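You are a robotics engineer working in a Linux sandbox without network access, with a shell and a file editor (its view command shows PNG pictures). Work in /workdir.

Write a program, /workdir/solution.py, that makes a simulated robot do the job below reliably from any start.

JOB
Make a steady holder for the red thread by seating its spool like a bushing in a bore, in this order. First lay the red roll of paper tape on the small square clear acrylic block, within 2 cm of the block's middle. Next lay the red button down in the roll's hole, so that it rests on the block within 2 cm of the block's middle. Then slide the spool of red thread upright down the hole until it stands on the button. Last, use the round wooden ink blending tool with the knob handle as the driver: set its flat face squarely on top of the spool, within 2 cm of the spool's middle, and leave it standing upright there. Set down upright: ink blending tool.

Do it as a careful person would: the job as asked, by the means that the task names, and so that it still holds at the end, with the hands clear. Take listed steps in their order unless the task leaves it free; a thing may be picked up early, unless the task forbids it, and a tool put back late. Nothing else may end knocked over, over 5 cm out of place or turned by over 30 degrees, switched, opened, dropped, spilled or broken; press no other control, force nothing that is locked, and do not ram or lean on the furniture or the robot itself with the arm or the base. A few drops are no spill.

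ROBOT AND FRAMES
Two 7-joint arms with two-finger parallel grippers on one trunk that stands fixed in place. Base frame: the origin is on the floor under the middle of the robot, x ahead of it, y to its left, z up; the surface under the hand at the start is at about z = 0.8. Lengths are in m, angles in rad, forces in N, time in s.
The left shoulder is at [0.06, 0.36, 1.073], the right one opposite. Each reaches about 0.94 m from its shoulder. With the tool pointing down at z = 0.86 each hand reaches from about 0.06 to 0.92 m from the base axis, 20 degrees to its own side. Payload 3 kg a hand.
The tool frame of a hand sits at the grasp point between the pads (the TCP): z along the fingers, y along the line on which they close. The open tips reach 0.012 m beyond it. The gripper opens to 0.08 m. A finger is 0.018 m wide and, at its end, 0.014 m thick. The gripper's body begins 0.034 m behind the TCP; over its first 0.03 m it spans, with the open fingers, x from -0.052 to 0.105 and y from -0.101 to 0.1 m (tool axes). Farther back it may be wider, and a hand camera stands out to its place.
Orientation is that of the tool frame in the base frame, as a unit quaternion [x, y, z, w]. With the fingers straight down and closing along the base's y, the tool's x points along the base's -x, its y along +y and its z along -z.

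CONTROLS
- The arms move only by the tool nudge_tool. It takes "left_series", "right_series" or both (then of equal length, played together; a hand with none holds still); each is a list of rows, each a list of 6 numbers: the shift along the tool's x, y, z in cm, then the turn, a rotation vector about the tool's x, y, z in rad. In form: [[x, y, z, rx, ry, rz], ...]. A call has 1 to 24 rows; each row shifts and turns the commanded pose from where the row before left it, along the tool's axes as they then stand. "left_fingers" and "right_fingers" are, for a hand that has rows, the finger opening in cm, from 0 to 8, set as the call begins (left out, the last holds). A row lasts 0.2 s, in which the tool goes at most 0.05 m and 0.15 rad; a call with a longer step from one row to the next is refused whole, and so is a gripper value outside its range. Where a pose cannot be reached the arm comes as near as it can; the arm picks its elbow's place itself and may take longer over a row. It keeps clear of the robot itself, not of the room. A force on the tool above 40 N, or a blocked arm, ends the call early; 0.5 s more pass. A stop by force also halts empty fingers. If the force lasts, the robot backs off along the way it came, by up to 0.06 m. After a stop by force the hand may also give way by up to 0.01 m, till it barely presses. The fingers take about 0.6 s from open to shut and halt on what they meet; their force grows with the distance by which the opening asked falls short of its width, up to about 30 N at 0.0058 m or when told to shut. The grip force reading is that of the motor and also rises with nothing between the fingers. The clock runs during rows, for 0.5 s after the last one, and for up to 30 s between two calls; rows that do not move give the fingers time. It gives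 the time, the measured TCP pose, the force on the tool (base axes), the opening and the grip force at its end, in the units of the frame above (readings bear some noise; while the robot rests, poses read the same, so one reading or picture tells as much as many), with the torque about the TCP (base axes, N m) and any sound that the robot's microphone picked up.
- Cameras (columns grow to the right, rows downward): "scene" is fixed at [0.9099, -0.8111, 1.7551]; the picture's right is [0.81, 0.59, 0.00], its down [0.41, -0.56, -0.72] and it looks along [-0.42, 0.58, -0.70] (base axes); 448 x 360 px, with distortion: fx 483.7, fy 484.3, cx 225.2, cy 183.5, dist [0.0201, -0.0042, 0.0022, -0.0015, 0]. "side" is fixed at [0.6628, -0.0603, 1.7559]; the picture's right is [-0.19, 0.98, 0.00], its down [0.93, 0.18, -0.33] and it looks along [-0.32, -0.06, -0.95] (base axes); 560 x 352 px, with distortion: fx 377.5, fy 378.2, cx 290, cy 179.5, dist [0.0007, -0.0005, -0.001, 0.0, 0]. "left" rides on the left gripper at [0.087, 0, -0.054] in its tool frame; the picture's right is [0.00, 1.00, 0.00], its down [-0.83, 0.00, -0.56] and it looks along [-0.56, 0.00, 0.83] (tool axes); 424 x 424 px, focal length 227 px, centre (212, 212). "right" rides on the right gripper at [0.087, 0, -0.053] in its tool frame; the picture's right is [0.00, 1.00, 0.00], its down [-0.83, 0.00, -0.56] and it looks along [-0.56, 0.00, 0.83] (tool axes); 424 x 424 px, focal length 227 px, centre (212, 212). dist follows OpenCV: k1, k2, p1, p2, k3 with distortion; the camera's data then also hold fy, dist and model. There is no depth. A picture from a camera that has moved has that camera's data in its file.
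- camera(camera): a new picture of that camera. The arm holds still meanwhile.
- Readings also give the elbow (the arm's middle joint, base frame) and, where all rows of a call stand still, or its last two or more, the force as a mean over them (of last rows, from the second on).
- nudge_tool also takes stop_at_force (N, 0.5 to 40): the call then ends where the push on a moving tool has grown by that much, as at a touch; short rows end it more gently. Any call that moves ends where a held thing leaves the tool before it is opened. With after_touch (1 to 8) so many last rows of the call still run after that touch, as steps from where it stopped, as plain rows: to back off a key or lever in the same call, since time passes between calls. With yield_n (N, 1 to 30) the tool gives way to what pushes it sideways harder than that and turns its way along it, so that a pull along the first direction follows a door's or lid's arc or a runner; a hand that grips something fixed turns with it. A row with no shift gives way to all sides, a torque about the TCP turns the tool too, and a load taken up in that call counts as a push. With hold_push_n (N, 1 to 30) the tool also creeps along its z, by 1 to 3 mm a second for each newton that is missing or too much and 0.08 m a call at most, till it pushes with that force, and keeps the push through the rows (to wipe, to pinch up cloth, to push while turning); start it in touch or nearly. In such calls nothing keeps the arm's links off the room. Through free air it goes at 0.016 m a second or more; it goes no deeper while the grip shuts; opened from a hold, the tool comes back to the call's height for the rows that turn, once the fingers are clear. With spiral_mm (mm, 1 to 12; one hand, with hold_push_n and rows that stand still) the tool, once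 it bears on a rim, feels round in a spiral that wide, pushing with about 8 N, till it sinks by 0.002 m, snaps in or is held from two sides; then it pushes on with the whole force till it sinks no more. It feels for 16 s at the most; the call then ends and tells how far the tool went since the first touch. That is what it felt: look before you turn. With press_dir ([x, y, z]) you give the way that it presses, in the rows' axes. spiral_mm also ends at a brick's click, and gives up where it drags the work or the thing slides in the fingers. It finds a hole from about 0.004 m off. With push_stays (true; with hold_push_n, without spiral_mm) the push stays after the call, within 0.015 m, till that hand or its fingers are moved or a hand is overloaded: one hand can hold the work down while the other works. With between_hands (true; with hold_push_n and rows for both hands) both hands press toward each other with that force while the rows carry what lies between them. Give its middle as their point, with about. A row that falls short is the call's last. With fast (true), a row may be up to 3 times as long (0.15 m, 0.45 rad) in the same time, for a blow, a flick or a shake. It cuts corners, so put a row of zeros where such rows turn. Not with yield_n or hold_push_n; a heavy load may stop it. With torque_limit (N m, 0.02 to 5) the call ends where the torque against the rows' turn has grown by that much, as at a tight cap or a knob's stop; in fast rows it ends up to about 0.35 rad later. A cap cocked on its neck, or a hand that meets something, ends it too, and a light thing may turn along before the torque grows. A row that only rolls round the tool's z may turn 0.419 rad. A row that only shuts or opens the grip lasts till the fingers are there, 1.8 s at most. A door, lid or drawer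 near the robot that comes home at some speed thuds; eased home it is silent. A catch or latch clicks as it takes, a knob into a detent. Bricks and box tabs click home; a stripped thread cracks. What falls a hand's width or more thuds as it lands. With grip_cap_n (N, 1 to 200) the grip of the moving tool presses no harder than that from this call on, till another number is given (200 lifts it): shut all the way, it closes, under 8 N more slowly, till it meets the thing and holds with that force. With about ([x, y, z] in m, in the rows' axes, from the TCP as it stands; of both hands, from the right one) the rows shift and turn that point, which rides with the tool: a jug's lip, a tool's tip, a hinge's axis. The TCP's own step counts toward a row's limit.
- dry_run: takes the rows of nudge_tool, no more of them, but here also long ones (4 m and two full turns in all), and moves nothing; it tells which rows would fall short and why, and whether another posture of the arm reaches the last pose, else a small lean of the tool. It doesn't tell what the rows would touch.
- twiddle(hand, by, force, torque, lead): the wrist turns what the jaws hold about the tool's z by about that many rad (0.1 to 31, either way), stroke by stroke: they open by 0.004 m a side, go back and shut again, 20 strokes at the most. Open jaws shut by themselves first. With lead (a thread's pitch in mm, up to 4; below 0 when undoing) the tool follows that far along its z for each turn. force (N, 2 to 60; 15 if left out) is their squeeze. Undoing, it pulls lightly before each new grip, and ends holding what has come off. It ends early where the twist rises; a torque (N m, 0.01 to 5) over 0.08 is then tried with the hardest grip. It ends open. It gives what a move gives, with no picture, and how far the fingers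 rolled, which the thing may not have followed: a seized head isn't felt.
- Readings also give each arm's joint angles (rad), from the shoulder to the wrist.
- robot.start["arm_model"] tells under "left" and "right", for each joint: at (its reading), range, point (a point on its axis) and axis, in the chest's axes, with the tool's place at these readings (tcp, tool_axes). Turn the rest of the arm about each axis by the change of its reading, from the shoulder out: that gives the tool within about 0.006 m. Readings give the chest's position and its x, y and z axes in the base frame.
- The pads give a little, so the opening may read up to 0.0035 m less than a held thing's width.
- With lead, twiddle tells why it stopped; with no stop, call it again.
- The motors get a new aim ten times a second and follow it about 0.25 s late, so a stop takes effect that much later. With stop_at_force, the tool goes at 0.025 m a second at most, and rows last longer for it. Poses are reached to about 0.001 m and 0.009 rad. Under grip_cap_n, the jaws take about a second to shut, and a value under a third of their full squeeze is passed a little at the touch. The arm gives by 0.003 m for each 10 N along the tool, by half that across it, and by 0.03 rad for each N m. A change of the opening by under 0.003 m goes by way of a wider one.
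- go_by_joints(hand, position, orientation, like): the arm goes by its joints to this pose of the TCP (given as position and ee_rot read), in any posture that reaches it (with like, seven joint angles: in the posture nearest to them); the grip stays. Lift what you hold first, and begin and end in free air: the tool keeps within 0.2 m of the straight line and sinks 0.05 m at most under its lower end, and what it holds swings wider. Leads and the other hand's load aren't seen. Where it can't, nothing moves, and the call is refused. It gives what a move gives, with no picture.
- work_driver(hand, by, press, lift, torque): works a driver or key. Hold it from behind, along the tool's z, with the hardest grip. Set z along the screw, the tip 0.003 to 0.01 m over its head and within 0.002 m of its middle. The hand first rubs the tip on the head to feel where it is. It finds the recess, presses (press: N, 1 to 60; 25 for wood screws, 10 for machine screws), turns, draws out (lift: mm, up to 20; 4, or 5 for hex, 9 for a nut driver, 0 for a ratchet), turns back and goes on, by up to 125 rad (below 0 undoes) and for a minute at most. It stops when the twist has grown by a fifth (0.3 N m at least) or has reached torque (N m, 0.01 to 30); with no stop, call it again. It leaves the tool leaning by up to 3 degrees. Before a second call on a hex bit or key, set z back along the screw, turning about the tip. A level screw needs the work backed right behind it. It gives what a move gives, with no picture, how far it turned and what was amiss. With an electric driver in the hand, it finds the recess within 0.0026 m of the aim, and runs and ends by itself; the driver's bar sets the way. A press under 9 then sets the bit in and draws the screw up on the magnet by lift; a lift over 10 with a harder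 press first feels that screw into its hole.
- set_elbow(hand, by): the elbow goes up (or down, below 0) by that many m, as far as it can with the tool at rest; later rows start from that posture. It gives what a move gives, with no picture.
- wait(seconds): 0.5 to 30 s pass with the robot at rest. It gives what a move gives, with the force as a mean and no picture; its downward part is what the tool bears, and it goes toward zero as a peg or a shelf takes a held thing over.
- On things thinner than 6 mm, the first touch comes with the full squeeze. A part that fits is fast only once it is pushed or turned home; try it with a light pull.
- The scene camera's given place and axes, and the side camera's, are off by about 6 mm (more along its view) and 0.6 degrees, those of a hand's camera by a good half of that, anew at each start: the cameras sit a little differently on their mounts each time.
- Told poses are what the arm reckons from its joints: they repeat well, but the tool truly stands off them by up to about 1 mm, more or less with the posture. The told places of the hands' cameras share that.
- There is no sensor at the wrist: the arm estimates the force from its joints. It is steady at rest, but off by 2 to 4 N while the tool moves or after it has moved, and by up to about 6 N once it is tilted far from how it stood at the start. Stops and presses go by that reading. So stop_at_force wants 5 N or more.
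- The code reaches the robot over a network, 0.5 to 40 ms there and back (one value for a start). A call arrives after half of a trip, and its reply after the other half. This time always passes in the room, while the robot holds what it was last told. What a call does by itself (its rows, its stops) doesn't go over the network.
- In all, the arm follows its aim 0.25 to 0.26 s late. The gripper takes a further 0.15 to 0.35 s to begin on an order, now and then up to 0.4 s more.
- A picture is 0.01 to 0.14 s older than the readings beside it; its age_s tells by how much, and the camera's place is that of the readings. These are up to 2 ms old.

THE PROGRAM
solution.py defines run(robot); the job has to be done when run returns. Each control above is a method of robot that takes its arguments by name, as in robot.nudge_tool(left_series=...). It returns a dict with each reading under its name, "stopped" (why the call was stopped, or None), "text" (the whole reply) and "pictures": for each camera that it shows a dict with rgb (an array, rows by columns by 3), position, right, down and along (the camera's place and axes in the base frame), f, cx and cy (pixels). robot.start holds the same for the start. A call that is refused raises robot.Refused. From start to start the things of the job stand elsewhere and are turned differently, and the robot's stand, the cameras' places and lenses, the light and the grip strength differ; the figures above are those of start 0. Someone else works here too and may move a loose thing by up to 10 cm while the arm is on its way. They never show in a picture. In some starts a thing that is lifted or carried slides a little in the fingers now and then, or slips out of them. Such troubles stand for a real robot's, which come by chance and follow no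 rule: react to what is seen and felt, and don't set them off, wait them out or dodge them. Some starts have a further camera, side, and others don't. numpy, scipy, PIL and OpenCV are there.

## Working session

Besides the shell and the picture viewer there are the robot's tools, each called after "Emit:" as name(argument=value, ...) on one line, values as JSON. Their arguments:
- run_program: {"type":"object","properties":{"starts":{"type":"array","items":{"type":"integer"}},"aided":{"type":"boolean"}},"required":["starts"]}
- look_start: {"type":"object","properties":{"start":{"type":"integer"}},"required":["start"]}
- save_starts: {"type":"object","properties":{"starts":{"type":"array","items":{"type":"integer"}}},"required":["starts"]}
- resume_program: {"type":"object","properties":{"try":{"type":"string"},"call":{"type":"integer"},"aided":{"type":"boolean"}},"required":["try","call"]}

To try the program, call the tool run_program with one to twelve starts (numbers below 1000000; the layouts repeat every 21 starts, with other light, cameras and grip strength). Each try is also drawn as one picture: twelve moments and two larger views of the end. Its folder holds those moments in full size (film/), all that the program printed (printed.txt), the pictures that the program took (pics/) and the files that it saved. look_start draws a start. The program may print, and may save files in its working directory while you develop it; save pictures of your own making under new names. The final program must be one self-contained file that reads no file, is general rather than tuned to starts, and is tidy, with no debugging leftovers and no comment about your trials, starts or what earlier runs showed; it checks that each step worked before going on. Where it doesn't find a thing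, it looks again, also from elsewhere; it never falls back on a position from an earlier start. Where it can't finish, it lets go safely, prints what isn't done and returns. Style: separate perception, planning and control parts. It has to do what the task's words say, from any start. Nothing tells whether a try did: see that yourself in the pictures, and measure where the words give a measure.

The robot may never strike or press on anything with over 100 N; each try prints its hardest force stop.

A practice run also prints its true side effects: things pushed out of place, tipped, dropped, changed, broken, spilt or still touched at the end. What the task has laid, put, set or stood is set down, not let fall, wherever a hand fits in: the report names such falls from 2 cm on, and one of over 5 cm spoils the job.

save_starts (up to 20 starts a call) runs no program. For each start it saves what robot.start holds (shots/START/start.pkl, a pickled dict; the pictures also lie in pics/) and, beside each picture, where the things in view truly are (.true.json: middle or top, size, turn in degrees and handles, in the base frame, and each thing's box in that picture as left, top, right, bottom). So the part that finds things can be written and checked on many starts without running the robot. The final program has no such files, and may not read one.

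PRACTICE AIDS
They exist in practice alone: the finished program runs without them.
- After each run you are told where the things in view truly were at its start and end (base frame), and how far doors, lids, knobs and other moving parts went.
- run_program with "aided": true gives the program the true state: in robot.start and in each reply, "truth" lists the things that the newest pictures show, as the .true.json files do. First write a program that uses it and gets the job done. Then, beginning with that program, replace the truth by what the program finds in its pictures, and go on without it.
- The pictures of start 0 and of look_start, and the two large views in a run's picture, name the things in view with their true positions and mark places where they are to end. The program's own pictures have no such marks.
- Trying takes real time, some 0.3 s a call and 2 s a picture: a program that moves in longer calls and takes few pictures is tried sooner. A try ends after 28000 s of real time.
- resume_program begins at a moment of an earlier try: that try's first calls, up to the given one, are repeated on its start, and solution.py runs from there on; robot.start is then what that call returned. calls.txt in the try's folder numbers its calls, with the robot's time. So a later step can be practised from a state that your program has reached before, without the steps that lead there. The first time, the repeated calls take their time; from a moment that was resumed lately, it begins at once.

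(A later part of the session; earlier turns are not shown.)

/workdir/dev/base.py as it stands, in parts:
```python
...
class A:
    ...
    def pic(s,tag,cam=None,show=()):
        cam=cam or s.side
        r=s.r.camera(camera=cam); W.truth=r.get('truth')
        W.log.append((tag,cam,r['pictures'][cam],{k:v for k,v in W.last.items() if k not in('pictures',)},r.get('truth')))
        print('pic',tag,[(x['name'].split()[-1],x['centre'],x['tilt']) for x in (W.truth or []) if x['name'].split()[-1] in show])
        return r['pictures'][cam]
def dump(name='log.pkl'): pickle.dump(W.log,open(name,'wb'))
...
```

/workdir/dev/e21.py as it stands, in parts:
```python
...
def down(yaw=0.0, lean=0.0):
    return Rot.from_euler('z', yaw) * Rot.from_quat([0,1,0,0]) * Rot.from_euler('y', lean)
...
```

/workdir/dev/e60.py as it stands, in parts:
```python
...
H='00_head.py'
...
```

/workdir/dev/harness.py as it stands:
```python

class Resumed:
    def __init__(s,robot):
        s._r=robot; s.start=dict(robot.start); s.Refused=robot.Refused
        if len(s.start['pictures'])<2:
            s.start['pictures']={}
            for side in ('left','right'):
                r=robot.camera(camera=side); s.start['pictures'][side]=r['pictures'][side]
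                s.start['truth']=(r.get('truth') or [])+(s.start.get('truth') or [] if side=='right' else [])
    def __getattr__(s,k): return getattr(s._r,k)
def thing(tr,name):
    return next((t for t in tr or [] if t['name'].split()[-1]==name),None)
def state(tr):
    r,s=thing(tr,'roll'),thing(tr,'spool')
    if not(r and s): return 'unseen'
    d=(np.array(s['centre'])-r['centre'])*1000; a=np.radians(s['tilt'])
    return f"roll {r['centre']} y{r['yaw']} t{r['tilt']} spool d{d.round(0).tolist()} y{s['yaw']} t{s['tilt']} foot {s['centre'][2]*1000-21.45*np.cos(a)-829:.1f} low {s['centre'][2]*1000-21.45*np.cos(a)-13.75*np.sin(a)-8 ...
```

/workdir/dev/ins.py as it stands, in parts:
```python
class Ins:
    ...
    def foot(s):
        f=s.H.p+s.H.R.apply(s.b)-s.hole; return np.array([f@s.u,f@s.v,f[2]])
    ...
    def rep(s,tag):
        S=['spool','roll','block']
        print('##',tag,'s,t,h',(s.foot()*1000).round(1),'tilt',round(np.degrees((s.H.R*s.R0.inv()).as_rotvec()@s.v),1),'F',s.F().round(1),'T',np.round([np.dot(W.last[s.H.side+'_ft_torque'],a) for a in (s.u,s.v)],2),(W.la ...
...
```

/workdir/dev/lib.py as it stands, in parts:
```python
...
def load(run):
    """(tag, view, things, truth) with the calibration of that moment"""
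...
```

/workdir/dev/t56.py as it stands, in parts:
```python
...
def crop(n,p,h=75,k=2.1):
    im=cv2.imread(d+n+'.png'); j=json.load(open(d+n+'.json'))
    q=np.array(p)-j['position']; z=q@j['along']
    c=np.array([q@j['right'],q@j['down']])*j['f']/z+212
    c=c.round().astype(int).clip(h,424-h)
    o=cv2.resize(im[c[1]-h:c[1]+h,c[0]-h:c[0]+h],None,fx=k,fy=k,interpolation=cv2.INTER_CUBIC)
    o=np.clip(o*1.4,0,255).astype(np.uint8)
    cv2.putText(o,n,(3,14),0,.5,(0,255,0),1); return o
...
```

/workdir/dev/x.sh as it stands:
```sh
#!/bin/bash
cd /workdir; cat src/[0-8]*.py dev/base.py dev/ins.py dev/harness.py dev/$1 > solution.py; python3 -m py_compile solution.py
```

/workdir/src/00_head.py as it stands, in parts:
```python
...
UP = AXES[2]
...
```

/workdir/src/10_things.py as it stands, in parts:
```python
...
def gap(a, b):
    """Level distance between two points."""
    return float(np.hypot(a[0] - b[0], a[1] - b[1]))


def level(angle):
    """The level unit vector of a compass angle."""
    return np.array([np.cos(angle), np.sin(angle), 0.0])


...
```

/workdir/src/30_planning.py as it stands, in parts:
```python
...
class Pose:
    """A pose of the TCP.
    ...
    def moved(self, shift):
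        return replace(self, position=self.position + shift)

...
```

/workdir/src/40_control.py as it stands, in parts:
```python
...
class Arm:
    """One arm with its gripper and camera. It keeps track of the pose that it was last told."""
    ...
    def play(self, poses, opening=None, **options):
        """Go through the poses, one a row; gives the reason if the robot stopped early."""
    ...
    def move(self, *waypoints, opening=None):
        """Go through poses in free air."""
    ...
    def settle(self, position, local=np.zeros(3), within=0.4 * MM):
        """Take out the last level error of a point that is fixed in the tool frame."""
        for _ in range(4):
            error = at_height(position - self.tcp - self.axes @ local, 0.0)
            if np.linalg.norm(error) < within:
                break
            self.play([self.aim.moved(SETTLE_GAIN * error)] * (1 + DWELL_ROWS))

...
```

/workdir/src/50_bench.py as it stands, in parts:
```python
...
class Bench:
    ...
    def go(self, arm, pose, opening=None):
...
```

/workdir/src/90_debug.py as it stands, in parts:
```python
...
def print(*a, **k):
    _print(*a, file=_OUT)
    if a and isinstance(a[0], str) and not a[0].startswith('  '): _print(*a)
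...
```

Emit:
resume_program(try="053_start131", call=283, aided=true)

```text
start 131: the program ran to its end; ended at 557 s after 36 calls; force stops 1, the hardest at 40 N; side effects: none; picture: runs/056_start131/film.png
truly, at the start (base frame, m): red paper tape roll middle [0.449, -0.205, 0.807], turned 91.0 degrees; small acrylic block middle [0.612, -0.058, 0.809], turned -75.0 degrees; button middle [0.493, -0.133, 0.802], turned 178.0 degrees; thread spool middle [0.467, 0.376, 0.821], turned -129.0 degrees; ink blending tool middle [0.441, -0.08, 0.832], turned 130.0 degrees; large acrylic block middle [0.555, 0.225, 0.806], turned -82.0 degrees; white background card middle [0.57, 0.35, 0.8], turned -94.0 degrees; button middle [0.455, -0.25, 0.802], turned -90.0 degrees; cream note card middle [0.655, 0.225, 0.8], turned -87.0 degrees; medium silver snowflake middle [0.627, -0.048, 0.804], turned -88.0 degrees; white card panel middle [0.668, -0.055, 0.804], turned -129.0 degrees; large silver snowflake middle [0.684, -0.084, 0.804], turned -33.0 degrees; grid paper pad middle [0.674, -0.061, 0.802], turned -90.0 degrees; noel stamp middle [0.735, 0.32, 0.813], turned -100.0 degrees; small silver snowflake middle [0.669, -0.017, 0.804], turned -67.0 degrees; blue ink pad lid middle [0.755, 0.225, 0.812], turned -95.0 degrees
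truly, at the end (base frame, m): red paper tape roll middle [0.629, -0.048, 0.822], turned 157.0 degrees; small acrylic block middle [0.615, -0.056, 0.809], turned -75.0 degrees; thread spool middle [0.622, -0.049, 0.842], turned 4.0 degrees; ink blending tool middle [0.446, -0.087, 0.832], turned -45.0 degrees; medium silver snowflake middle [0.629, -0.047, 0.804], turned -88.0 degrees; white card panel middle [0.67, -0.054, 0.804], turned -129.0 degrees; grid paper pad middle [0.675, -0.061, 0.802], turned -90.0 degrees; small silver snowflake middle [0.671, -0.017, 0.804], turned -67.0 degrees; large silver snowflake middle [0.686, -0.083, 0.804], turned -34.0 degrees; practice card middle [0.807, -0.192, 0.816], turned -100.0 degrees; aqua snowflake middle [0.782, -0.227, 0.817], turned -77.0 degrees; scratched cutting plate middle [0.801, -0.207, 0.814], turned -96.0 degrees; frosted base plate middle [0.802, -0.212, 0.807], turned -97.0 degrees; yellow plastic shim middle [0.808, -0.208, 0.812], turned -93.0 degrees; button middle [0.455, -0.25, 0.802], turned -90.0 degrees; cream note card middle [0.655, 0.225, 0.8], turned -87.0 degrees
-1.2] tilt 12.8 F [ 6.   3.1 31.3] T [-0.14 -0.63]  roll [0.62, -0.055, 0.824] y157.0 t7 spool d[-10.0, -3.0, 18.0] y2.0 t33 foot -5.0 low -1.5 w 0.0276
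##  F34 a0.19161255787892262 s,t,h [-0.9  1.1 -1. ] tilt 10.9 F [ 4.6  4.4 34.2] T [ 0.03 -0.57]  roll [0.621, -0.055, 0.823] y157.0 t5 spool d[-10.0, -2.0, 19.0] y3.0 t31 foot -5.4 low -1.5 w 0.0278
##  F34 a0.15661255787892261 s,t,h [-1.7  1.3 -0.7] tilt 8.8 F [ 3.2  5.9 33.4] T [-0.09 -0.39]  roll [0.621, -0.054, 0.823] y157.0 t3 spool d[-9.0, -3.0, 19.0] y3.0 t28 foot -5.9 low -1.4 w 0.0278
##  F34 a0.12161255787892261 s,t,h [-2.   1.  -0.7] tilt 7.1 F [-0.2  8.2 31.4] T [ 0.01 -0.31]  roll [0.621, -0.054, 0.822] y157.0 t2 spool d[-8.0, -2.0, 20.0] y3.0 t26 foot -6.3 low -1.3 w 0.0281
##  F34 a0.08661255787892261 s,t,h [-2.6  0.7 -0.8] tilt 5.5 F [-0.5  9.  35.1] T [-0.07 -0.04]  roll [0.621, -0.054, 0.822] y157.0 t0 spool d[-7.0, -2.0, 20.0] y4.0 t24 foot -6.6 low -1.2 w 0.0281
##  F34 a0.051612557878922605 s,t,h [-2.4  0.3 -0.6] tilt 4.4 F [-2.6 11.4 35.4] T [-0.04  0.09]  roll [0.621, -0.054, 0.822] y157.0 t0 spool d[-7.0, -1.0, 20.0] y4.0 t23 foot -6.7 low -1.1 w 0.0281
##  F34 a0.016612557878922574 s,t,h [-2.   0.1 -0.2] tilt 2.7 F [-4.8  7.4 34.8] T [0.06 0.32]  roll [0.621, -0.053, 0.822] y157.0 t0 spool d[-7.0, -2.0, 20.0] y4.0 t22 foot -6.9 low -1.0 w 0.0288
##  F34 a-0.018387442121077402 s,t,h [-2.   0.1  0.8] tilt 0.7 F [-6.7  7.9 34.9] T [0.09 0.37]  roll [0.621, -0.053, 0.822] y157.0 t0 spool d[-7.0, -2.0, 20.0] y4.0 t21 foot -7.0 low -1.0 w 0.0288
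##  F34 a-0.05338744212107738 s,t,h [-1.7 -0.2  1.4] tilt -0.9 F [-6.9  7.7 35.6] T [0.15 0.5 ]  roll [0.62, -0.053, 0.822] y157.0 t0 spool d[-7.0, -2.0, 20.0] y4.0 t21 foot -7.0 low -1.0 w 0.029
##  F34 a-0.08838744212107741 s,t,h [-1.1 -0.9  2.2] tilt -3.1 F [-7.7  7.6 36.2] T [-0.01  0.31]  roll [0.619, -0.053, 0.822] y157.0 t0 spool d[-6.0, -1.0, 20.0] y4.0 t20 foot -7.2 low -0.9 w 0.0288
##  F34 a-0.12338744212107744 s,t,h [-0.9 -1.   3.1] tilt -4.6 F [-8.4  7.7 36.3] T [-0.13  0.65]  roll [0.619, -0.053, 0.822] y157.0 t0 spool d[-6.0, -1.0, 20.0] y4.0 t20 foot -7.2 low -0.9 w 0.0293
##  F34 a-0.15838744212107742 s,t,h [-1.5 -0.6  4.9] tilt -5.8 F [ 1.4 -0.4  2.5] T [ 0.01 -0.13] stopped in row 2 (left hand): the force on the too roll [0.623, -0.051, 0.822] y157.0 t1 spool d[-6.0, -2.0, 20.0] y4.0 t20 foot -7.2 low -0.9 w 0.0324
pic end []
pic up []
roll [0.629, -0.048, 0.822] y157.0 t4 spool d[-7.0, -1.0, 20.0] y4.0 t22 foot -6.9 low -1.0
```

```bash
cd /workdir; cut -c1-230 runs/056*/printed.txt | head -32; python3 - <<'EOF'
import pickle,numpy as np
from PIL import Image
L=pickle.load(open('runs/056_start131/log.pkl','rb'))
ims=[Image.fromarray(np.asarray(l[2]['rgb'],dtype='uint8')).crop((112,150,312,350)).resize((500,500),Image.LANCZOS) for l in L[1:4]]
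W=Image.new('RGB',(1500,500))
for i,m in enumerate(ims): W.paste(m,(500*i,0))
W.save('dev/s.png')
EOF
```

```text
pic up []
roll [0.618, -0.055, 0.822] y157.0 t1 spool d[-6.0, -3.0, 20.0] y3.0 t19 foot -7.3 low -0.8
edge 0.013422502312049113 0.01661664922197984
  settle t 526.6 p [ 0.5973 -0.0656  0.8926] err [ 0.7  0.9 -0.4] None F [0.4, -0.8, -0.5] w 0.0379 0.1 stop 
  settle t 527.3 p [ 0.5966 -0.0674  0.8924] err [-0.  -0.9 -0.6] None F [0.8, 0.6, -2.2] w 0.0379 0.0 stop 
  settle t 528.0 p [ 0.5963 -0.0662  0.8938] err [-0.3  0.3  0.8] None F [1.5, 0.4, -1.9] w 0.0379 0.0 stop 
  settle t 530.9 p [ 0.6096 -0.0589  0.8498] err [-0.1  0.4  0.3] None F [0.5, 0.5, -1.1] w 0.0379 0.1 stop 
  settle t 531.6 p [ 0.6099 -0.0598  0.8492] err [ 0.2 -0.5 -0.3] None F [1.3, 0.3, -1.5] w 0.0379 0.0 stop 
  settle t 532.4 p [ 0.61   -0.0593  0.8498] err [ 0.3 -0.   0.3] None F [0.9, -0.2, -1.2] w 0.0379 0.0 stop 
pic down []
roll [0.618, -0.055, 0.822] y157.0 t1 spool d[-6.0, -3.0, 20.0] y3.0 t19 foot -7.3 low -0.8
grip t 534.1 p [ 0.61   -0.0593  0.8498] err None None F [1.7, 0.3, -1.9] w 0.0281 0.1 stop 
roll [0.618, -0.055, 0.822] y157.0 t1 spool d[-6.0, -3.0, 20.0] y3.0 t19 foot -7.3 low -0.8
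b [-0.000285   -0.01661665  0.012     ]
## in s,t,h [1.1 0.2 4.1] tilt 19.0 F [-1.6  0.6 -1.9] T [-0.04 -0.21]  roll [0.618, -0.055, 0.822] y157.0 t1 spool d[-6.0, -3.0, 20.0] y3.0 t19 foot -7.3 low -0.8 w 0.0281
##  F10 a0.33161255787892263 s,t,h [ 1.2  0.1 -0.2] tilt 18.8 F [-1.6  0.6 -0.2] T [-0.07 -0.29]  roll [0.618, -0.055, 0.823] y156.0 t3 spool d[-8.0, -3.0, 19.0] y2.0 t24 foot -6.6 low -1.2 w 0.0281
##  F10 a0.33161255787892263 s,t,h [ 1.2  0.5 -1.1] tilt 18.7 F [ 0.4 -0.   7.8] T [-0.12 -0.42]  roll [0.618, -0.055, 0.824] y156.0 t7 spool d[-9.0, -4.0, 18.0] y1.0 t31 foot -5.4 low -1.5 w 0.0278
##  F20 a0.33161255787892263 s,t,h [ 1.2  1.4 -1.2] tilt 18.6 F [ 3.2 -1.3 15.7] T [-0.1  -0.45]  roll [0.619, -0.056, 0.825] y156.0 t12 spool d[-11.0, -4.0, 17.0] y-1.0 t38 foot -3.9 low -1.4 w 0.0278
##  F28 a0.33161255787892263 s,t,h [ 1.2  1.7 -1.3] tilt 18.5 F [ 4.4 -4.  23.9] T [-0.11 -0.61]  roll [0.619, -0.056, 0.825] y157.0 t11 spool d[-11.0, -4.0, 17.0] y-1.0 t38 foot -3.9 low -1.4 w 0.0276
##  F33 a0.33161255787892263 s,t,h [ 1.   1.7 -1.4] tilt 18.4 F [ 5.7 -4.3 30.5] T [-0.27 -0.72]  roll [0.619, -0.056, 0.825] y157.0 t11 spool d[-11.0, -4.0, 17.0] y-1.0 t38 foot -3.9 low -1.4 w 0.0276
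##  F34 a0.2966125578789226 s,t,h [ 0.9  1.8 -1.3] tilt 16.4 F [ 6.1 -3.8 34. ] T [-0.21 -0.68]  roll [0.62, -0.056, 0.825] y157.0 t10 spool d[-11.0, -3.0, 17.0] y0.0 t37 foot -4.1 low -1.4 w 0.0276
##  F34 a0.2616125578789226 s,t,h [ 0.   1.6 -1.3] tilt 14.8 F [ 6.7 -2.6 34.2] T [-0.13 -0.67]  roll [0.62, -0.055, 0.824] y157.0 t9 spool d[-11.0, -4.0, 18.0] y1.0 t35 foot -4.6 low -1.5 w 0.0276
##  F34 a0.22661255787892262 s,t,h [-0.4  1.5 -1.2] tilt 12.8 F [ 6.   3.1 31.3] T [-0.14 -0.63]  roll [0.62, -0.055, 0.824] y157.0 t7 spool d[-10.0, -3.0, 18.0] y2.0 t33 foot -5.0 low -1.5 w 0.0276
##  F34 a0.19161255787892262 s,t,h [-0.9  1.1 -1. ] tilt 10.9 F [ 4.6  4.4 34.2] T [ 0.03 -0.57]  roll [0.621, -0.055, 0.823] y157.0 t5 spool d[-10.0, -2.0, 19.0] y3.0 t31 foot -5.4 low -1.5 w 0.0278
##  F34 a0.15661255787892261 s,t,h [-1.7  1.3 -0.7] tilt 8.8 F [ 3.2  5.9 33.4] T [-0.09 -0.39]  roll [0.621, -0.054, 0.823] y157.0 t3 spool d[-9.0, -3.0, 19.0] y3.0 t28 foot -5.9 low -1.4 w 0.0278
##  F34 a0.12161255787892261 s,t,h [-2.   1.  -0.7] tilt 7.1 F [-0.2  8.2 31.4] T [ 0.01 -0.31]  roll [0.621, -0.054, 0.822] y157.0 t2 spool d[-8.0, -2.0, 20.0] y3.0 t26 foot -6.3 low -1.3 w 0.0281
##  F34 a0.08661255787892261 s,t,h [-2.6  0.7 -0.8] tilt 5.5 F [-0.5  9.  35.1] T [-0.07 -0.04]  roll [0.621, -0.054, 0.822] y157.0 t0 spool d[-7.0, -2.0, 20.0] y4.0 t24 foot -6.6 low -1.2 w 0.0281
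##  F34 a0.051612557878922605 s,t,h [-2.4  0.3 -0.6] tilt 4.4 F [-2.6 11.4 35.4] T [-0.04  0.09]  roll [0.621, -0.054, 0.822] y157.0 t0 spool d[-7.0, -1.0, 20.0] y4.0 t23 foot -6.7 low -1.1 w 0.0281
##  F34 a0.016612557878922574 s,t,h [-2.   0.1 -0.2] tilt 2.7 F [-4.8  7.4 34.8] T [0.06 0.32]  roll [0.621, -0.053, 0.822] y157.0 t0 spool d[-7.0, -2.0, 20.0] y4.0 t22 foot -6.9 low -1.0 w 0.0288
##  F34 a-0.018387442121077402 s,t,h [-2.   0.1  0.8] tilt 0.7 F [-6.7  7.9 34.9] T [0.09 0.37]  roll [0.621, -0.053, 0.822] y157.0 t0 spool d[-7.0, -2.0, 20.0] y4.0 t21 foot -7.0 low -1.0 w 0.0288
##  F34 a-0.05338744212107738 s,t,h [-1.7 -0.2  1.4] tilt -0.9 F [-6.9  7.7 35.6] T [0.15 0.5 ]  roll [0.62, -0.053, 0.822] y157.0 t0 spool d[-7.0, -2.0, 20.0] y4.0 t21 foot -7.0 low -1.0 w 0.029
##  F34 a-0.08838744212107741 s,t,h [-1.1 -0.9  2.2] tilt -3.1 F [-7.7  7.6 36.2] T [-0.01  0.31]  roll [0.619, -0.053, 0.822] y157.0 t0 spool d[-6.0, -1.0, 20.0] y4.0 t20 foot -7.2 low -0.9 w 0.0288
```

View /workdir/dev/s.png

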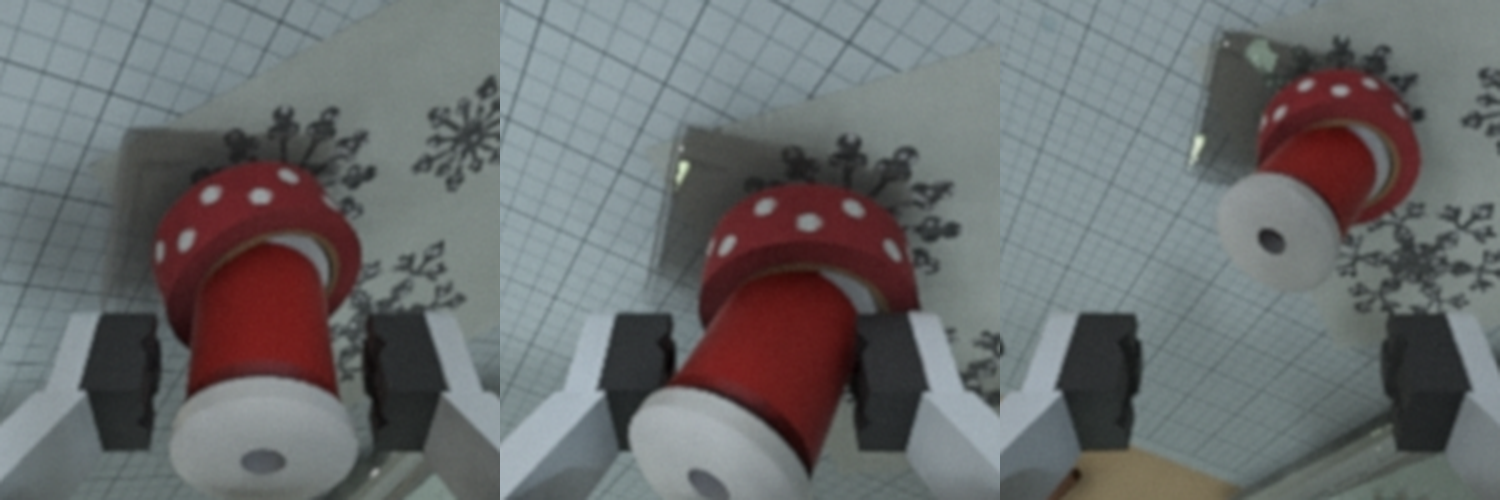

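```bash
cd /workdir; cat > dev/e77.py <<'EOF'
def run(robot):
    rb=Resumed(robot); arm=Arm(rb,'left')
    a=np.radians(32); d=np.radians(209-360); u=level(d); axis=u*np.sin(a)+UP*np.cos(a)
    edge=np.array([0.602,-0.063,0.843])+0.02145*axis+0.01375*(UP*np.sin(a)-u*np.cos(a)); b=np.array([0,0,0.0126])
    pose=Pose(edge+0.0126*UP+0.002*u,d)
    arm.move(pose.moved(0.03*UP),opening=0.0); arm.move(pose.moved(0.004*UP)); arm.settle(pose.position)
    W.last=arm.readings; H=A(robot,'left'); H.cp=arm.aim.position.copy(); H.cR=down(d)
    I=Ins(H,b,edge+0.002*u,sign=-1); I.R0=down(d); I.u=u; I.v=np.cross(UP,u); I.bias=I.foot(); I.rep('over')
    plan=[(8,0),(8,0),(7,2),(7,4),(7,6),(7,8),(7,10),(14,9),(22,8),(30,7),(34,6)]+[(35,6-1.7*i) for i in range(1,32)]
    for F,x in plan:
        f=I.foot(); I.bias[0]+=0.3*(getattr(I,'x',0)/1000-f[0])+ (x-getattr(I,'x',0))/1000; I.x=x
        dz=np.clip((F-I.F()[2])/2000,-0.003,0.004)
        I.bias[1]+=0.5*(0-f[1])-0.2*dz*(I.F()[2]>2); I.bias[2]-=dz
        H.go(*I.pose(I.bias[0],I.bias[2],0,I.bias[1]),step=0.002,say=False,hold=2); I.rep(f'F{F} x{x:.1f}')
        if W.last['stopped']: I.bias=I.foot()
        r=thing(W.last['truth'],'roll'); s=thing(W.last['truth'],'spool')
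        if r and gap(r['centre'],[0.613,-0.058])>0.016: break
        if s and s['tilt']<=1: break
    H.pic('end'); 
    for i in range(3):
        f=I.foot(); I.bias+=(f-I.bias)/(3-i); H.go(*I.pose(I.bias[0],I.bias[2],0,I.bias[1]),step=0.003,say=False,hold=1); I.rep('ease')
    H.go(H.p+[0,0,0.03],say=False,step=0.005); H.pic('up'); print(state(W.truth))
    dump()
EOF
dev/x.sh e77.py
```

```text
(no output)
```

Emit:
resume_program(try="048_start131", call=262, aided=true)

```text
start 131: the program ran to its end; ended at 514 s after 21 calls; force stops 0; side effects: spool red tipped; picture: runs/057_start131/film.png
truly, at the start (base frame, m): red paper tape roll middle [0.449, -0.205, 0.807], turned 91.0 degrees; small acrylic block middle [0.612, -0.058, 0.809], turned -75.0 degrees; button middle [0.493, -0.133, 0.802], turned 178.0 degrees; thread spool middle [0.467, 0.376, 0.821], turned -129.0 degrees; ink blending tool middle [0.441, -0.08, 0.832], turned 130.0 degrees; large acrylic block middle [0.555, 0.225, 0.806], turned -82.0 degrees; white background card middle [0.57, 0.35, 0.8], turned -94.0 degrees; button middle [0.455, -0.25, 0.802], turned -90.0 degrees; cream note card middle [0.655, 0.225, 0.8], turned -87.0 degrees; medium silver snowflake middle [0.627, -0.048, 0.804], turned -88.0 degrees; white card panel middle [0.668, -0.055, 0.804], turned -129.0 degrees; large silver snowflake middle [0.684, -0.084, 0.804], turned -33.0 degrees; grid paper pad middle [0.674, -0.061, 0.802], turned -90.0 degrees; noel stamp middle [0.735, 0.32, 0.813], turned -100.0 degrees; small silver snowflake middle [0.669, -0.017, 0.804], turned -67.0 degrees; blue ink pad lid middle [0.755, 0.225, 0.812], turned -95.0 degrees
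truly, at the end (base frame, m): red paper tape roll middle [0.632, -0.039, 0.835], turned 141.0 degrees; small acrylic block middle [0.613, -0.058, 0.809], turned -75.0 degrees; button middle [0.643, -0.035, 0.806], turned -132.0 degrees; thread spool middle [0.612, -0.051, 0.833], turned -87.0 degrees; ink blending tool middle [0.446, -0.087, 0.832], turned -45.0 degrees; medium silver snowflake middle [0.628, -0.048, 0.804], turned -88.0 degrees; white card panel middle [0.669, -0.055, 0.804], turned -129.0 degrees; grid paper pad middle [0.674, -0.061, 0.802], turned -90.0 degrees; small silver snowflake middle [0.669, -0.017, 0.804], turned -67.0 degrees; large silver snowflake middle [0.685, -0.084, 0.804], turned -33.0 degrees; button middle [0.455, -0.25, 0.802], turned -90.0 degrees; practice card middle [0.806, -0.193, 0.816], turned -100.0 degrees; aqua snowflake middle [0.782, -0.228, 0.817], turned -77.0 degrees; scratched cutting plate middle [0.801, -0.208, 0.814], turned -96.0 degrees; frosted base plate middle [0.802, -0.212, 0.807], turned -97.0 degrees; yellow plastic shim middle [0.808, -0.209, 0.812], turned -93.0 degrees
 spool d[-9.0, -5.0, 21.0] y1.0 t32 foot -4.2 low -0.5 w 0.0
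## F8 x0.0 s,t,h [ 0.1  0.3 -0.3] tilt 0.3 F [-0.1 -0.3  0.9] T [ 0.14 -0.12]  roll [0.611, -0.058, 0.822] y154.0 t0 spool d[-9.0, -5.0, 21.0] y1.0 t32 foot -4.2 low -0.5 w 0.0
## F8 x0.0 s,t,h [ 0.6 -0.4 -2.4] tilt 0.3 F [0.9 0.8 1.9] T [ 0.07 -0.1 ]  roll [0.611, -0.057, 0.822] y154.0 t1 spool d[-9.0, -5.0, 20.0] y0.0 t34 foot -4.8 low -1.5 w 0.0
## F7 x2.0 s,t,h [ 2.   0.6 -2.5] tilt 0.3 F [0.6 0.  6.9] T [ 0.04 -0.17]  roll [0.612, -0.057, 0.822] y155.0 t2 spool d[-10.0, -6.0, 20.0] y-1.0 t36 foot -4.4 low -1.4 w 0.0
## F7 x4.0 s,t,h [ 3.9  0.5 -2.6] tilt 0.3 F [-0.4  0.3  4.8] T [ 0.02 -0.17]  roll [0.611, -0.058, 0.823] y156.0 t2 spool d[-10.0, -5.0, 19.0] y-2.0 t39 foot -3.7 low -1.3 w 0.0
## F7 x6.0 s,t,h [ 5.2  0.3 -2.8] tilt 0.4 F [0.3 0.1 8.6] T [-0.04 -0.15]  roll [0.611, -0.058, 0.823] y156.0 t1 spool d[-11.0, -6.0, 19.0] y-2.0 t40 foot -3.4 low -1.3 w 0.0
## F7 x8.0 s,t,h [ 7.3 -0.2 -3.1] tilt 0.3 F [0.5 1.5 5.7] T [-0.17 -0.11]  roll [0.611, -0.058, 0.823] y156.0 t1 spool d[-12.0, -6.0, 19.0] y-4.0 t42 foot -2.9 low -1.1 w 0.0
## F7 x10.0 s,t,h [10.   0.1 -3.4] tilt 0.3 F [-0.3  1.1  3.5] T [-0.08 -0.21]  roll [0.61, -0.058, 0.823] y156.0 t4 spool d[-12.0, -7.0, 19.0] y-5.0 t46 foot -1.9 low -0.8 w 0.0
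## F14 x9.0 s,t,h [ 9.9 -0.  -3.8] tilt 0.4 F [ 3.1  0.9 11.9] T [-0.1  -0.13]  roll [0.612, -0.057, 0.824] y156.0 t5 spool d[-13.0, -7.0, 18.0] y-6.0 t48 foot -1.4 low -0.6 w 0.0
## F22 x8.0 s,t,h [ 9.4  0.2 -3.9] tilt 0.2 F [0.9 2.9 7.8] T [-0.22 -0.11]  roll [0.612, -0.057, 0.823] y157.0 t4 spool d[-12.0, -7.0, 18.0] y-6.0 t47 foot -2.6 low -1.7 w 0.0
## F30 x7.0 s,t,h [  6.7  -3.2 -19.5] tilt 0.0 F [-0.1 -0.4  0. ] T [ 0.03 -0.19]  roll [0.632, -0.039, 0.835] y141.0 t62 spool d[-20.0, -12.0, -2.0] y-87.0 t105 foot 9.6 low 7.3 w 0.0
pic end []
## ease s,t,h [  6.7  -3.2 -19.4] tilt 0.0 F [-0.6 -0.8  0.2] T [ 0.09 -0.21]  roll [0.632, -0.039, 0.835] y141.0 t62 spool d[-20.0, -12.0, -2.0] y-87.0 t105 foot 9.6 low 7.3 w 0.0
## ease s,t,h [  6.7  -3.2 -19.4] tilt 0.0 F [-0.2 -1.  -0.3] T [ 0.12 -0.18]  roll [0.632, -0.039, 0.835] y141.0 t62 spool d[-20.0, -12.0, -2.0] y-87.0 t105 foot 9.6 low 7.3 w 0.0
## ease s,t,h [  6.7  -3.2 -19.4] tilt 0.0 F [-0.1 -0.8 -0.8] T [ 0.1  -0.18]  roll [0.632, -0.039, 0.835] y141.0 t62 spool d[-20.0, -12.0, -2.0] y-87.0 t105 foot 9.6 low 7.3 w 0.0
pic up []
roll [0.632, -0.039, 0.835] y141.0 t62 spool d[-20.0, -12.0, -2.0] y-87.0 t105 foot 9.6 low 7.3
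```

```bash
cd /workdir; cut -c1-200 runs/057*/printed.txt | sed 's/ tilt [-0-9.]* / /; s/ T \[[^]]*\]//; s/ w 0.0$//' | head -34
```

```text
## over s,t,h [0.2 0.3 3.7] F [ 0.5 -0.3 -1. ]  roll [0.611, -0.058, 0.822] y154.0 t0 spool d[-9.0, -5.0, 21.0] y1.0 t32 foot -4.2 low -0.5
## F8 x0.0 s,t,h [ 0.1  0.3 -0.3] F [-0.1 -0.3  0.9]  roll [0.611, -0.058, 0.822] y154.0 t0 spool d[-9.0, -5.0, 21.0] y1.0 t32 foot -4.2 low -0.5
## F8 x0.0 s,t,h [ 0.6 -0.4 -2.4] F [0.9 0.8 1.9]  roll [0.611, -0.057, 0.822] y154.0 t1 spool d[-9.0, -5.0, 20.0] y0.0 t34 foot -4.8 low -1.5
## F7 x2.0 s,t,h [ 2.   0.6 -2.5] F [0.6 0.  6.9]  roll [0.612, -0.057, 0.822] y155.0 t2 spool d[-10.0, -6.0, 20.0] y-1.0 t36 foot -4.4 low -1.4
## F7 x4.0 s,t,h [ 3.9  0.5 -2.6] F [-0.4  0.3  4.8]  roll [0.611, -0.058, 0.823] y156.0 t2 spool d[-10.0, -5.0, 19.0] y-2.0 t39 foot -3.7 low -1.3
## F7 x6.0 s,t,h [ 5.2  0.3 -2.8] F [0.3 0.1 8.6]  roll [0.611, -0.058, 0.823] y156.0 t1 spool d[-11.0, -6.0, 19.0] y-2.0 t40 foot -3.4 low -1.3
## F7 x8.0 s,t,h [ 7.3 -0.2 -3.1] F [0.5 1.5 5.7]  roll [0.611, -0.058, 0.823] y156.0 t1 spool d[-12.0, -6.0, 19.0] y-4.0 t42 foot -2.9 low -1.1
## F7 x10.0 s,t,h [10.   0.1 -3.4] F [-0.3  1.1  3.5]  roll [0.61, -0.058, 0.823] y156.0 t4 spool d[-12.0, -7.0, 19.0] y-5.0 t46 foot -1.9 low -0.8
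## F14 x9.0 s,t,h [ 9.9 -0.  -3.8] F [ 3.1  0.9 11.9]  roll [0.612, -0.057, 0.824] y156.0 t5 spool d[-13.0, -7.0, 18.0] y-6.0 t48 foot -1.4 low -0.6
## F22 x8.0 s,t,h [ 9.4  0.2 -3.9] F [0.9 2.9 7.8]  roll [0.612, -0.057, 0.823] y157.0 t4 spool d[-12.0, -7.0, 18.0] y-6.0 t47 foot -2.6 low -1.7
## F30 x7.0 s,t,h [  6.7  -3.2 -19.5] F [-0.1 -0.4  0. ]  roll [0.632, -0.039, 0.835] y141.0 t62 spool d[-20.0, -12.0, -2.0] y-87.0 t105 foot 9.6 low 7.3
pic end []
## ease s,t,h [  6.7  -3.2 -19.4] F [-0.6 -0.8  0.2]  roll [0.632, -0.039, 0.835] y141.0 t62 spool d[-20.0, -12.0, -2.0] y-87.0 t105 foot 9.6 low 7.3
## ease s,t,h [  6.7  -3.2 -19.4] F [-0.2 -1.  -0.3]  roll [0.632, -0.039, 0.835] y141.0 t62 spool d[-20.0, -12.0, -2.0] y-87.0 t105 foot 9.6 low 7.3
## ease s,t,h [  6.7  -3.2 -19.4] F [-0.1 -0.8 -0.8]  roll [0.632, -0.039, 0.835] y141.0 t62 spool d[-20.0, -12.0, -2.0] y-87.0 t105 foot 9.6 low 7.3
pic up []
roll [0.632, -0.039, 0.835] y141.0 t62 spool d[-20.0, -12.0, -2.0] y-87.0 t105 foot 9.6 low 7.3
```

```bash
cd /workdir; python3 - <<'EOF'
s=open('dev/e77.py').read()
s=s.replace("""    edge=np.array([0.602,-0.063,0.843])+""","""    c=np.array([0.611,-0.058,0.8295]); p0=Pose(c-0.034*u,d)
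    arm.move(p0.moved(0.06*UP),opening=0.0); arm.move(p0.moved(0.015*UP)); arm.move(p0); arm.play([p0.moved(x*0.001*u) for x in list(range(1,15))+[14,14,14,11,8]]); arm.move(p0.moved(0.008*u+0.07*UP))
    W.last=arm.readings; H=A(robot,'left'); H.pic('pushed'); print(state(W.truth)); sp=thing(W.truth,'spool'); a=np.radians(sp['tilt']); axis=u*np.sin(a)+UP*np.cos(a)
    edge=np.array(sp['centre'])+""")
s=s.replace("plan=[(8,0),(8,0),(7,2),(7,4),(7,6),(7,8),(7,10),(14,9),(22,8),(30,7),(34,6)]+[(35,6-1.7*i) for i in range(1,32)]","plan=[(8,0),(8,-1),(14,-2),(22,-3),(30,-4),(34,-5.5)]+[(35,-5.5-1.7*i) for i in range(1,28)]")
open('dev/e78.py','w').write(s)
EOF
dev/x.sh e78.py
```

```text
(no output)
```

Emit:
resume_program(try="048_start131", call=262, aided=true)

```text
start 131: the program ran to its end; ended at 560 s after 53 calls; force stops 3, the hardest at 41 N; side effects: none; picture: runs/058_start131/film.png
truly, at the start (base frame, m): red paper tape roll middle [0.449, -0.205, 0.807], turned 91.0 degrees; small acrylic block middle [0.612, -0.058, 0.809], turned -75.0 degrees; button middle [0.493, -0.133, 0.802], turned 178.0 degrees; thread spool middle [0.467, 0.376, 0.821], turned -129.0 degrees; ink blending tool middle [0.441, -0.08, 0.832], turned 130.0 degrees; large acrylic block middle [0.555, 0.225, 0.806], turned -82.0 degrees; white background card middle [0.57, 0.35, 0.8], turned -94.0 degrees; button middle [0.455, -0.25, 0.802], turned -90.0 degrees; cream note card middle [0.655, 0.225, 0.8], turned -87.0 degrees; medium silver snowflake middle [0.627, -0.048, 0.804], turned -88.0 degrees; white card panel middle [0.668, -0.055, 0.804], turned -129.0 degrees; large silver snowflake middle [0.684, -0.084, 0.804], turned -33.0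 degrees; grid paper pad middle [0.674, -0.061, 0.802], turned -90.0 degrees; noel stamp middle [0.735, 0.32, 0.813], turned -100.0 degrees; small silver snowflake middle [0.669, -0.017, 0.804], turned -67.0 degrees; blue ink pad lid middle [0.755, 0.225, 0.812], turned -95.0 degrees
truly, at the end (base frame, m): red paper tape roll middle [0.628, -0.051, 0.823], turned 157.0 degrees; small acrylic block middle [0.616, -0.056, 0.809], turned -75.0 degrees; thread spool middle [0.622, -0.054, 0.842], turned 2.0 degrees; ink blending tool middle [0.446, -0.087, 0.832], turned -45.0 degrees; medium silver snowflake middle [0.631, -0.046, 0.804], turned -88.0 degrees; white card panel middle [0.672, -0.054, 0.804], turned -129.0 degrees; grid paper pad middle [0.676, -0.06, 0.802], turned -90.0 degrees; small silver snowflake middle [0.672, -0.016, 0.804], turned -67.0 degrees; large silver snowflake middle [0.687, -0.083, 0.804], turned -34.0 degrees; practice card middle [0.808, -0.192, 0.816], turned -100.0 degrees; scratched cutting plate middle [0.802, -0.207, 0.814], turned -96.0 degrees; aqua snowflake middle [0.783, -0.227, 0.817], turned -77.0 degrees; frosted base plate middle [0.803, -0.212, 0.807], turned -97.0 degrees; yellow plastic shim middle [0.809, -0.208, 0.812], turned -93.0 degrees; button middle [0.455, -0.25, 0.802], turned -90.0 degrees; cream note card middle [0.655, 0.225, 0.8], turned -87.0 degrees
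-0.   -1.5] tilt -0.0 F [ 6.4 -1.7 35.3] T [ 0.03 -0.5 ]  roll [0.619, -0.055, 0.822] y157.0 t0 spool d[-7.0, -4.0, 20.0] y2.0 t26 foot -6.3 low -1.3 w 0.0
## F35 x-37.8 s,t,h [-37.   -0.1  -1.5] tilt 0.0 F [ 6.6  0.3 35. ] T [ 0.01 -0.44]  roll [0.619, -0.055, 0.822] y157.0 t0 spool d[-6.0, -4.0, 20.0] y2.0 t25 foot -6.4 low -1.3 w 0.0
## F35 x-39.5 s,t,h [-38.2   0.2  -1.8] tilt -0.2 F [ 6.8 -1.6 36.8] T [-0.04 -0.54]  roll [0.62, -0.055, 0.822] y157.0 t0 spool d[-7.0, -3.0, 20.0] y2.0 t23 foot -6.7 low -1.1 w 0.0
## F35 x-41.2 s,t,h [-39.7   0.1  -1.8] tilt -0.1 F [ 7.3 -1.2 34.9] T [-0.05 -0.46]  roll [0.62, -0.055, 0.822] y157.0 t0 spool d[-6.0, -3.0, 20.0] y2.0 t21 foot -7.0 low -1.0 w 0.0
## F35 x-42.9 s,t,h [-41.1   0.3  -1.9] tilt -0.3 F [10.3 -1.  35.8] T [-0.13 -0.5 ]  roll [0.62, -0.054, 0.822] y157.0 t0 spool d[-5.0, -4.0, 20.0] y2.0 t20 foot -7.2 low -0.9 w 0.0
## F35 x-44.6 s,t,h [-42.5   0.2  -2.4] tilt -0.3 F [ 9.9 -1.4 34.3] T [-0.08 -0.53]  roll [0.621, -0.054, 0.822] y157.0 t1 spool d[-5.0, -3.0, 20.0] y3.0 t19 foot -7.3 low -0.8 w 0.0
## F35 x-46.3 s,t,h [-46.9  -0.3  -2.1] tilt -0.2 F [ 0.4 -1.6  5. ] T [-0.05 -0.3 ] stopped in row 3 (left hand): the force on the too roll [0.624, -0.052, 0.822] y157.0 t1 spool d[-5.0, -3.0, 20.0] y2.0 t18 foot -7.4 low -0.6 w 0.0
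## F35 x-48.0 s,t,h [-47.5   0.3  -1.8] tilt 0.1 F [ 2.5 -0.4 11.1] T [-0.06 -0.36]  roll [0.625, -0.052, 0.822] y157.0 t3 spool d[-5.0, -3.0, 20.0] y2.0 t19 foot -7.3 low -0.8 w 0.0
## F35 x-49.7 s,t,h [-49.    0.8  -1.8] tilt 0.0 F [ 4.3 -0.8 17.9] T [-0.1  -0.35]  roll [0.626, -0.051, 0.823] y157.0 t5 spool d[-5.0, -4.0, 19.0] y2.0 t18 foot -7.4 low -0.6 w 0.0
## F35 x-51.4 s,t,h [-50.3   0.6  -1.9] tilt -0.0 F [ 5.3 -0.2 22.7] T [-0.03 -0.45]  roll [0.626, -0.051, 0.823] y157.0 t5 spool d[-4.0, -3.0, 19.0] y2.0 t17 foot -7.5 low -0.5 w 0.0
pic end []
## ease s,t,h [-50.9   0.5  -2. ] tilt 0.1 F [ 3.7 -1.  17.3] T [-0.12 -0.4 ]  roll [0.627, -0.051, 0.823] y157.0 t6 spool d[-5.0, -3.0, 19.0] y2.0 t17 foot -7.5 low -0.5 w 0.0
## ease s,t,h [-50.5   0.4  -2.1] tilt 0.1 F [ 1.7 -0.4 11.3] T [-0.19 -0.4 ]  roll [0.627, -0.051, 0.823] y157.0 t6 spool d[-5.0, -3.0, 19.0] y2.0 t17 foot -7.5 low -0.5 w 0.0
## ease s,t,h [-50.7   0.6  -2.1] tilt 0.1 F [-0.3 -1.9  5.1] T [ 0.05 -0.4 ]  roll [0.628, -0.051, 0.823] y157.0 t7 spool d[-6.0, -3.0, 19.0] y2.0 t18 foot -7.4 low -0.6 w 0.0
pic up []
roll [0.628, -0.051, 0.823] y157.0 t7 spool d[-6.0, -3.0, 19.0] y2.0 t19 foot -7.3 low -0.8
```

```bash
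cd /workdir; cut -c1-200 runs/058*/printed.txt | sed 's/ tilt [-0-9.]* / /; s/ T \[[^]]*\]//; s/ w 0.0$//' | head -24
```

```text
pic pushed []
roll [0.603, -0.063, 0.822] y155.0 t4 spool d[-11.0, -7.0, 20.0] y-3.0 t41 foot -3.2 low -1.2
## over s,t,h [ 0.4 -0.1  4.7] F [ 0.2 -0.7 -0.7]  roll [0.603, -0.063, 0.822] y155.0 t4 spool d[-11.0, -7.0, 20.0] y-3.0 t41 foot -3.2 low -1.2
## F8 x0.0 s,t,h [ 0.1 -0.2  1.5] F [ 0.3 -0.3 -0.3]  roll [0.603, -0.063, 0.822] y155.0 t4 spool d[-11.0, -7.0, 20.0] y-3.0 t41 foot -3.2 low -1.2
## F8 x-1.0 s,t,h [-0.9 -0.3 -1.9] F [ 0.4  0.  -0.9]  roll [0.603, -0.063, 0.823] y156.0 t4 spool d[-11.0, -7.0, 18.0] y-4.0 t42 foot -3.9 low -2.1
## F14 x-2.0 s,t,h [-1.3  0.3 -3.3] F [1.8 0.5 6. ]  roll [0.604, -0.063, 0.822] y156.0 t2 spool d[-11.0, -7.0, 19.0] y-4.0 t43 foot -3.7 low -2.1
## F22 x-3.0 s,t,h [-2.   0.5 -3.8] F [ 3.1 -1.4 10.9]  roll [0.605, -0.063, 0.822] y156.0 t3 spool d[-11.0, -7.0, 18.0] y-4.0 t44 foot -4.4 low -3.0
## F30 x-4.0 s,t,h [-2.9  0.5 -4.1] F [ 2.2 -0.9 15. ]  roll [0.606, -0.063, 0.821] y156.0 t2 spool d[-11.0, -6.0, 19.0] y-4.0 t44 foot -4.4 low -3.0
## F34 x-5.5 s,t,h [-4.4  1.5 -2.2] F [0.8 0.1 5.3] stopped in row 5 (left hand): the force on the too roll [0.607, -0.062, 0.823] y157.0 t3 spool d[-11.0, -7.0, 18.0] y-4.0 t
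## F35 x-7.2 s,t,h [-5.8  0.6 -3.5] F [1.7 0.1 7.7]  roll [0.607, -0.062, 0.824] y157.0 t7 spool d[-13.0, -8.0, 17.0] y-5.0 t48 foot -2.4 low -1.6
## F35 x-8.9 s,t,h [-6.7  0.7 -3.5] F [ 5.5  0.  15.2]  roll [0.607, -0.062, 0.823] y157.0 t5 spool d[-12.0, -7.0, 18.0] y-5.0 t47 foot -2.6 low -1.7
## F35 x-10.6 s,t,h [-9.2  0.9 -3.1] F [ 5.6  1.1 22.5]  roll [0.608, -0.062, 0.823] y157.0 t2 spool d[-12.0, -7.0, 18.0] y-4.0 t44 foot -3.4 low -2.0
## F35 x-12.3 s,t,h [-11.7   1.   -2.6] F [ 6.5 -0.1 29. ]  roll [0.608, -0.062, 0.822] y157.0 t1 spool d[-11.0, -6.0, 20.0] y-3.0 t42 foot -2.9 low -1.1
## F35 x-14.0 s,t,h [-12.1   0.9  -2.6] F [ 7.5  1.3 34.9]  roll [0.608, -0.062, 0.822] y157.0 t1 spool d[-11.0, -6.0, 20.0] y-3.0 t42 foot -2.9 low -1.1
## F35 x-15.7 s,t,h [-13.8   0.9  -2.3] F [ 9.1  0.6 33.7]  roll [0.609, -0.061, 0.822] y157.0 t1 spool d[-11.0, -6.0, 20.0] y-2.0 t40 foot -3.4 low -1.3
## F35 x-17.4 s,t,h [-16.7   0.3  -2.1] F [ 7.2  0.5 34.9]  roll [0.609, -0.061, 0.822] y157.0 t0 spool d[-9.0, -5.0, 20.0] y-1.0 t37 foot -4.1 low -1.4
## F35 x-19.1 s,t,h [-18.7   0.9  -1.5] F [0.6 0.6 3.6] stopped in row 3 (left hand): the force on the too roll [0.613, -0.059, 0.822] y157.0 t1 spool d[-10.0, -6.0, 20.0] y-
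## F35 x-20.8 s,t,h [-19.3   1.   -1.4] F [ 2.5 -0.   9.9]  roll [0.613, -0.058, 0.823] y157.0 t3 spool d[-10.0, -7.0, 19.0] y-2.0 t38 foot -3.9 low -1.4
## F35 x-22.5 s,t,h [-22.4   0.8  -1.7] F [ 2.2  0.5 17.3]  roll [0.616, -0.057, 0.823] y157.0 t2 spool d[-10.0, -6.0, 19.0] y-2.0 t39 foot -3.7 low -1.3
## F35 x-24.2 s,t,h [-23.4   0.8  -1.8] F [ 3.  -0.1 21.7]  roll [0.616, -0.057, 0.823] y157.0 t3 spool d[-10.0, -6.0, 19.0] y-1.0 t38 foot -3.9 low -1.4
## F35 x-25.9 s,t,h [-24.9   0.7  -1.6] F [ 5.  -0.4 29. ]  roll [0.617, -0.056, 0.822] y157.0 t2 spool d[-10.0, -6.0, 20.0] y-1.0 t37 foot -4.1 low -1.4
## F35 x-27.6 s,t,h [-27.5   0.2  -1.7] F [ 4.5  0.7 35.3]  roll [0.618, -0.056, 0.822] y157.0 t2 spool d[-10.0, -5.0, 20.0] y0.0 t35 foot -4.6 low -1.5
## F35 x-29.3 s,t,h [-29.3   0.3  -1.3] F [ 4.8 -0.4 35.1]  roll [0.618, -0.056, 0.822] y157.0 t1 spool d[-9.0, -5.0, 20.0] y0.0 t33 foot -5.0 low -1.5
## F35 x-31.0 s,t,h [-31.9   0.   -1.3] F [ 3.2 -0.5 34.2]  roll [0.618, -0.055, 0.822] y157.0 t0 spool d[-8.0, -5.0, 20.0] y1.0 t30 foot -5.6 low -1.5
```

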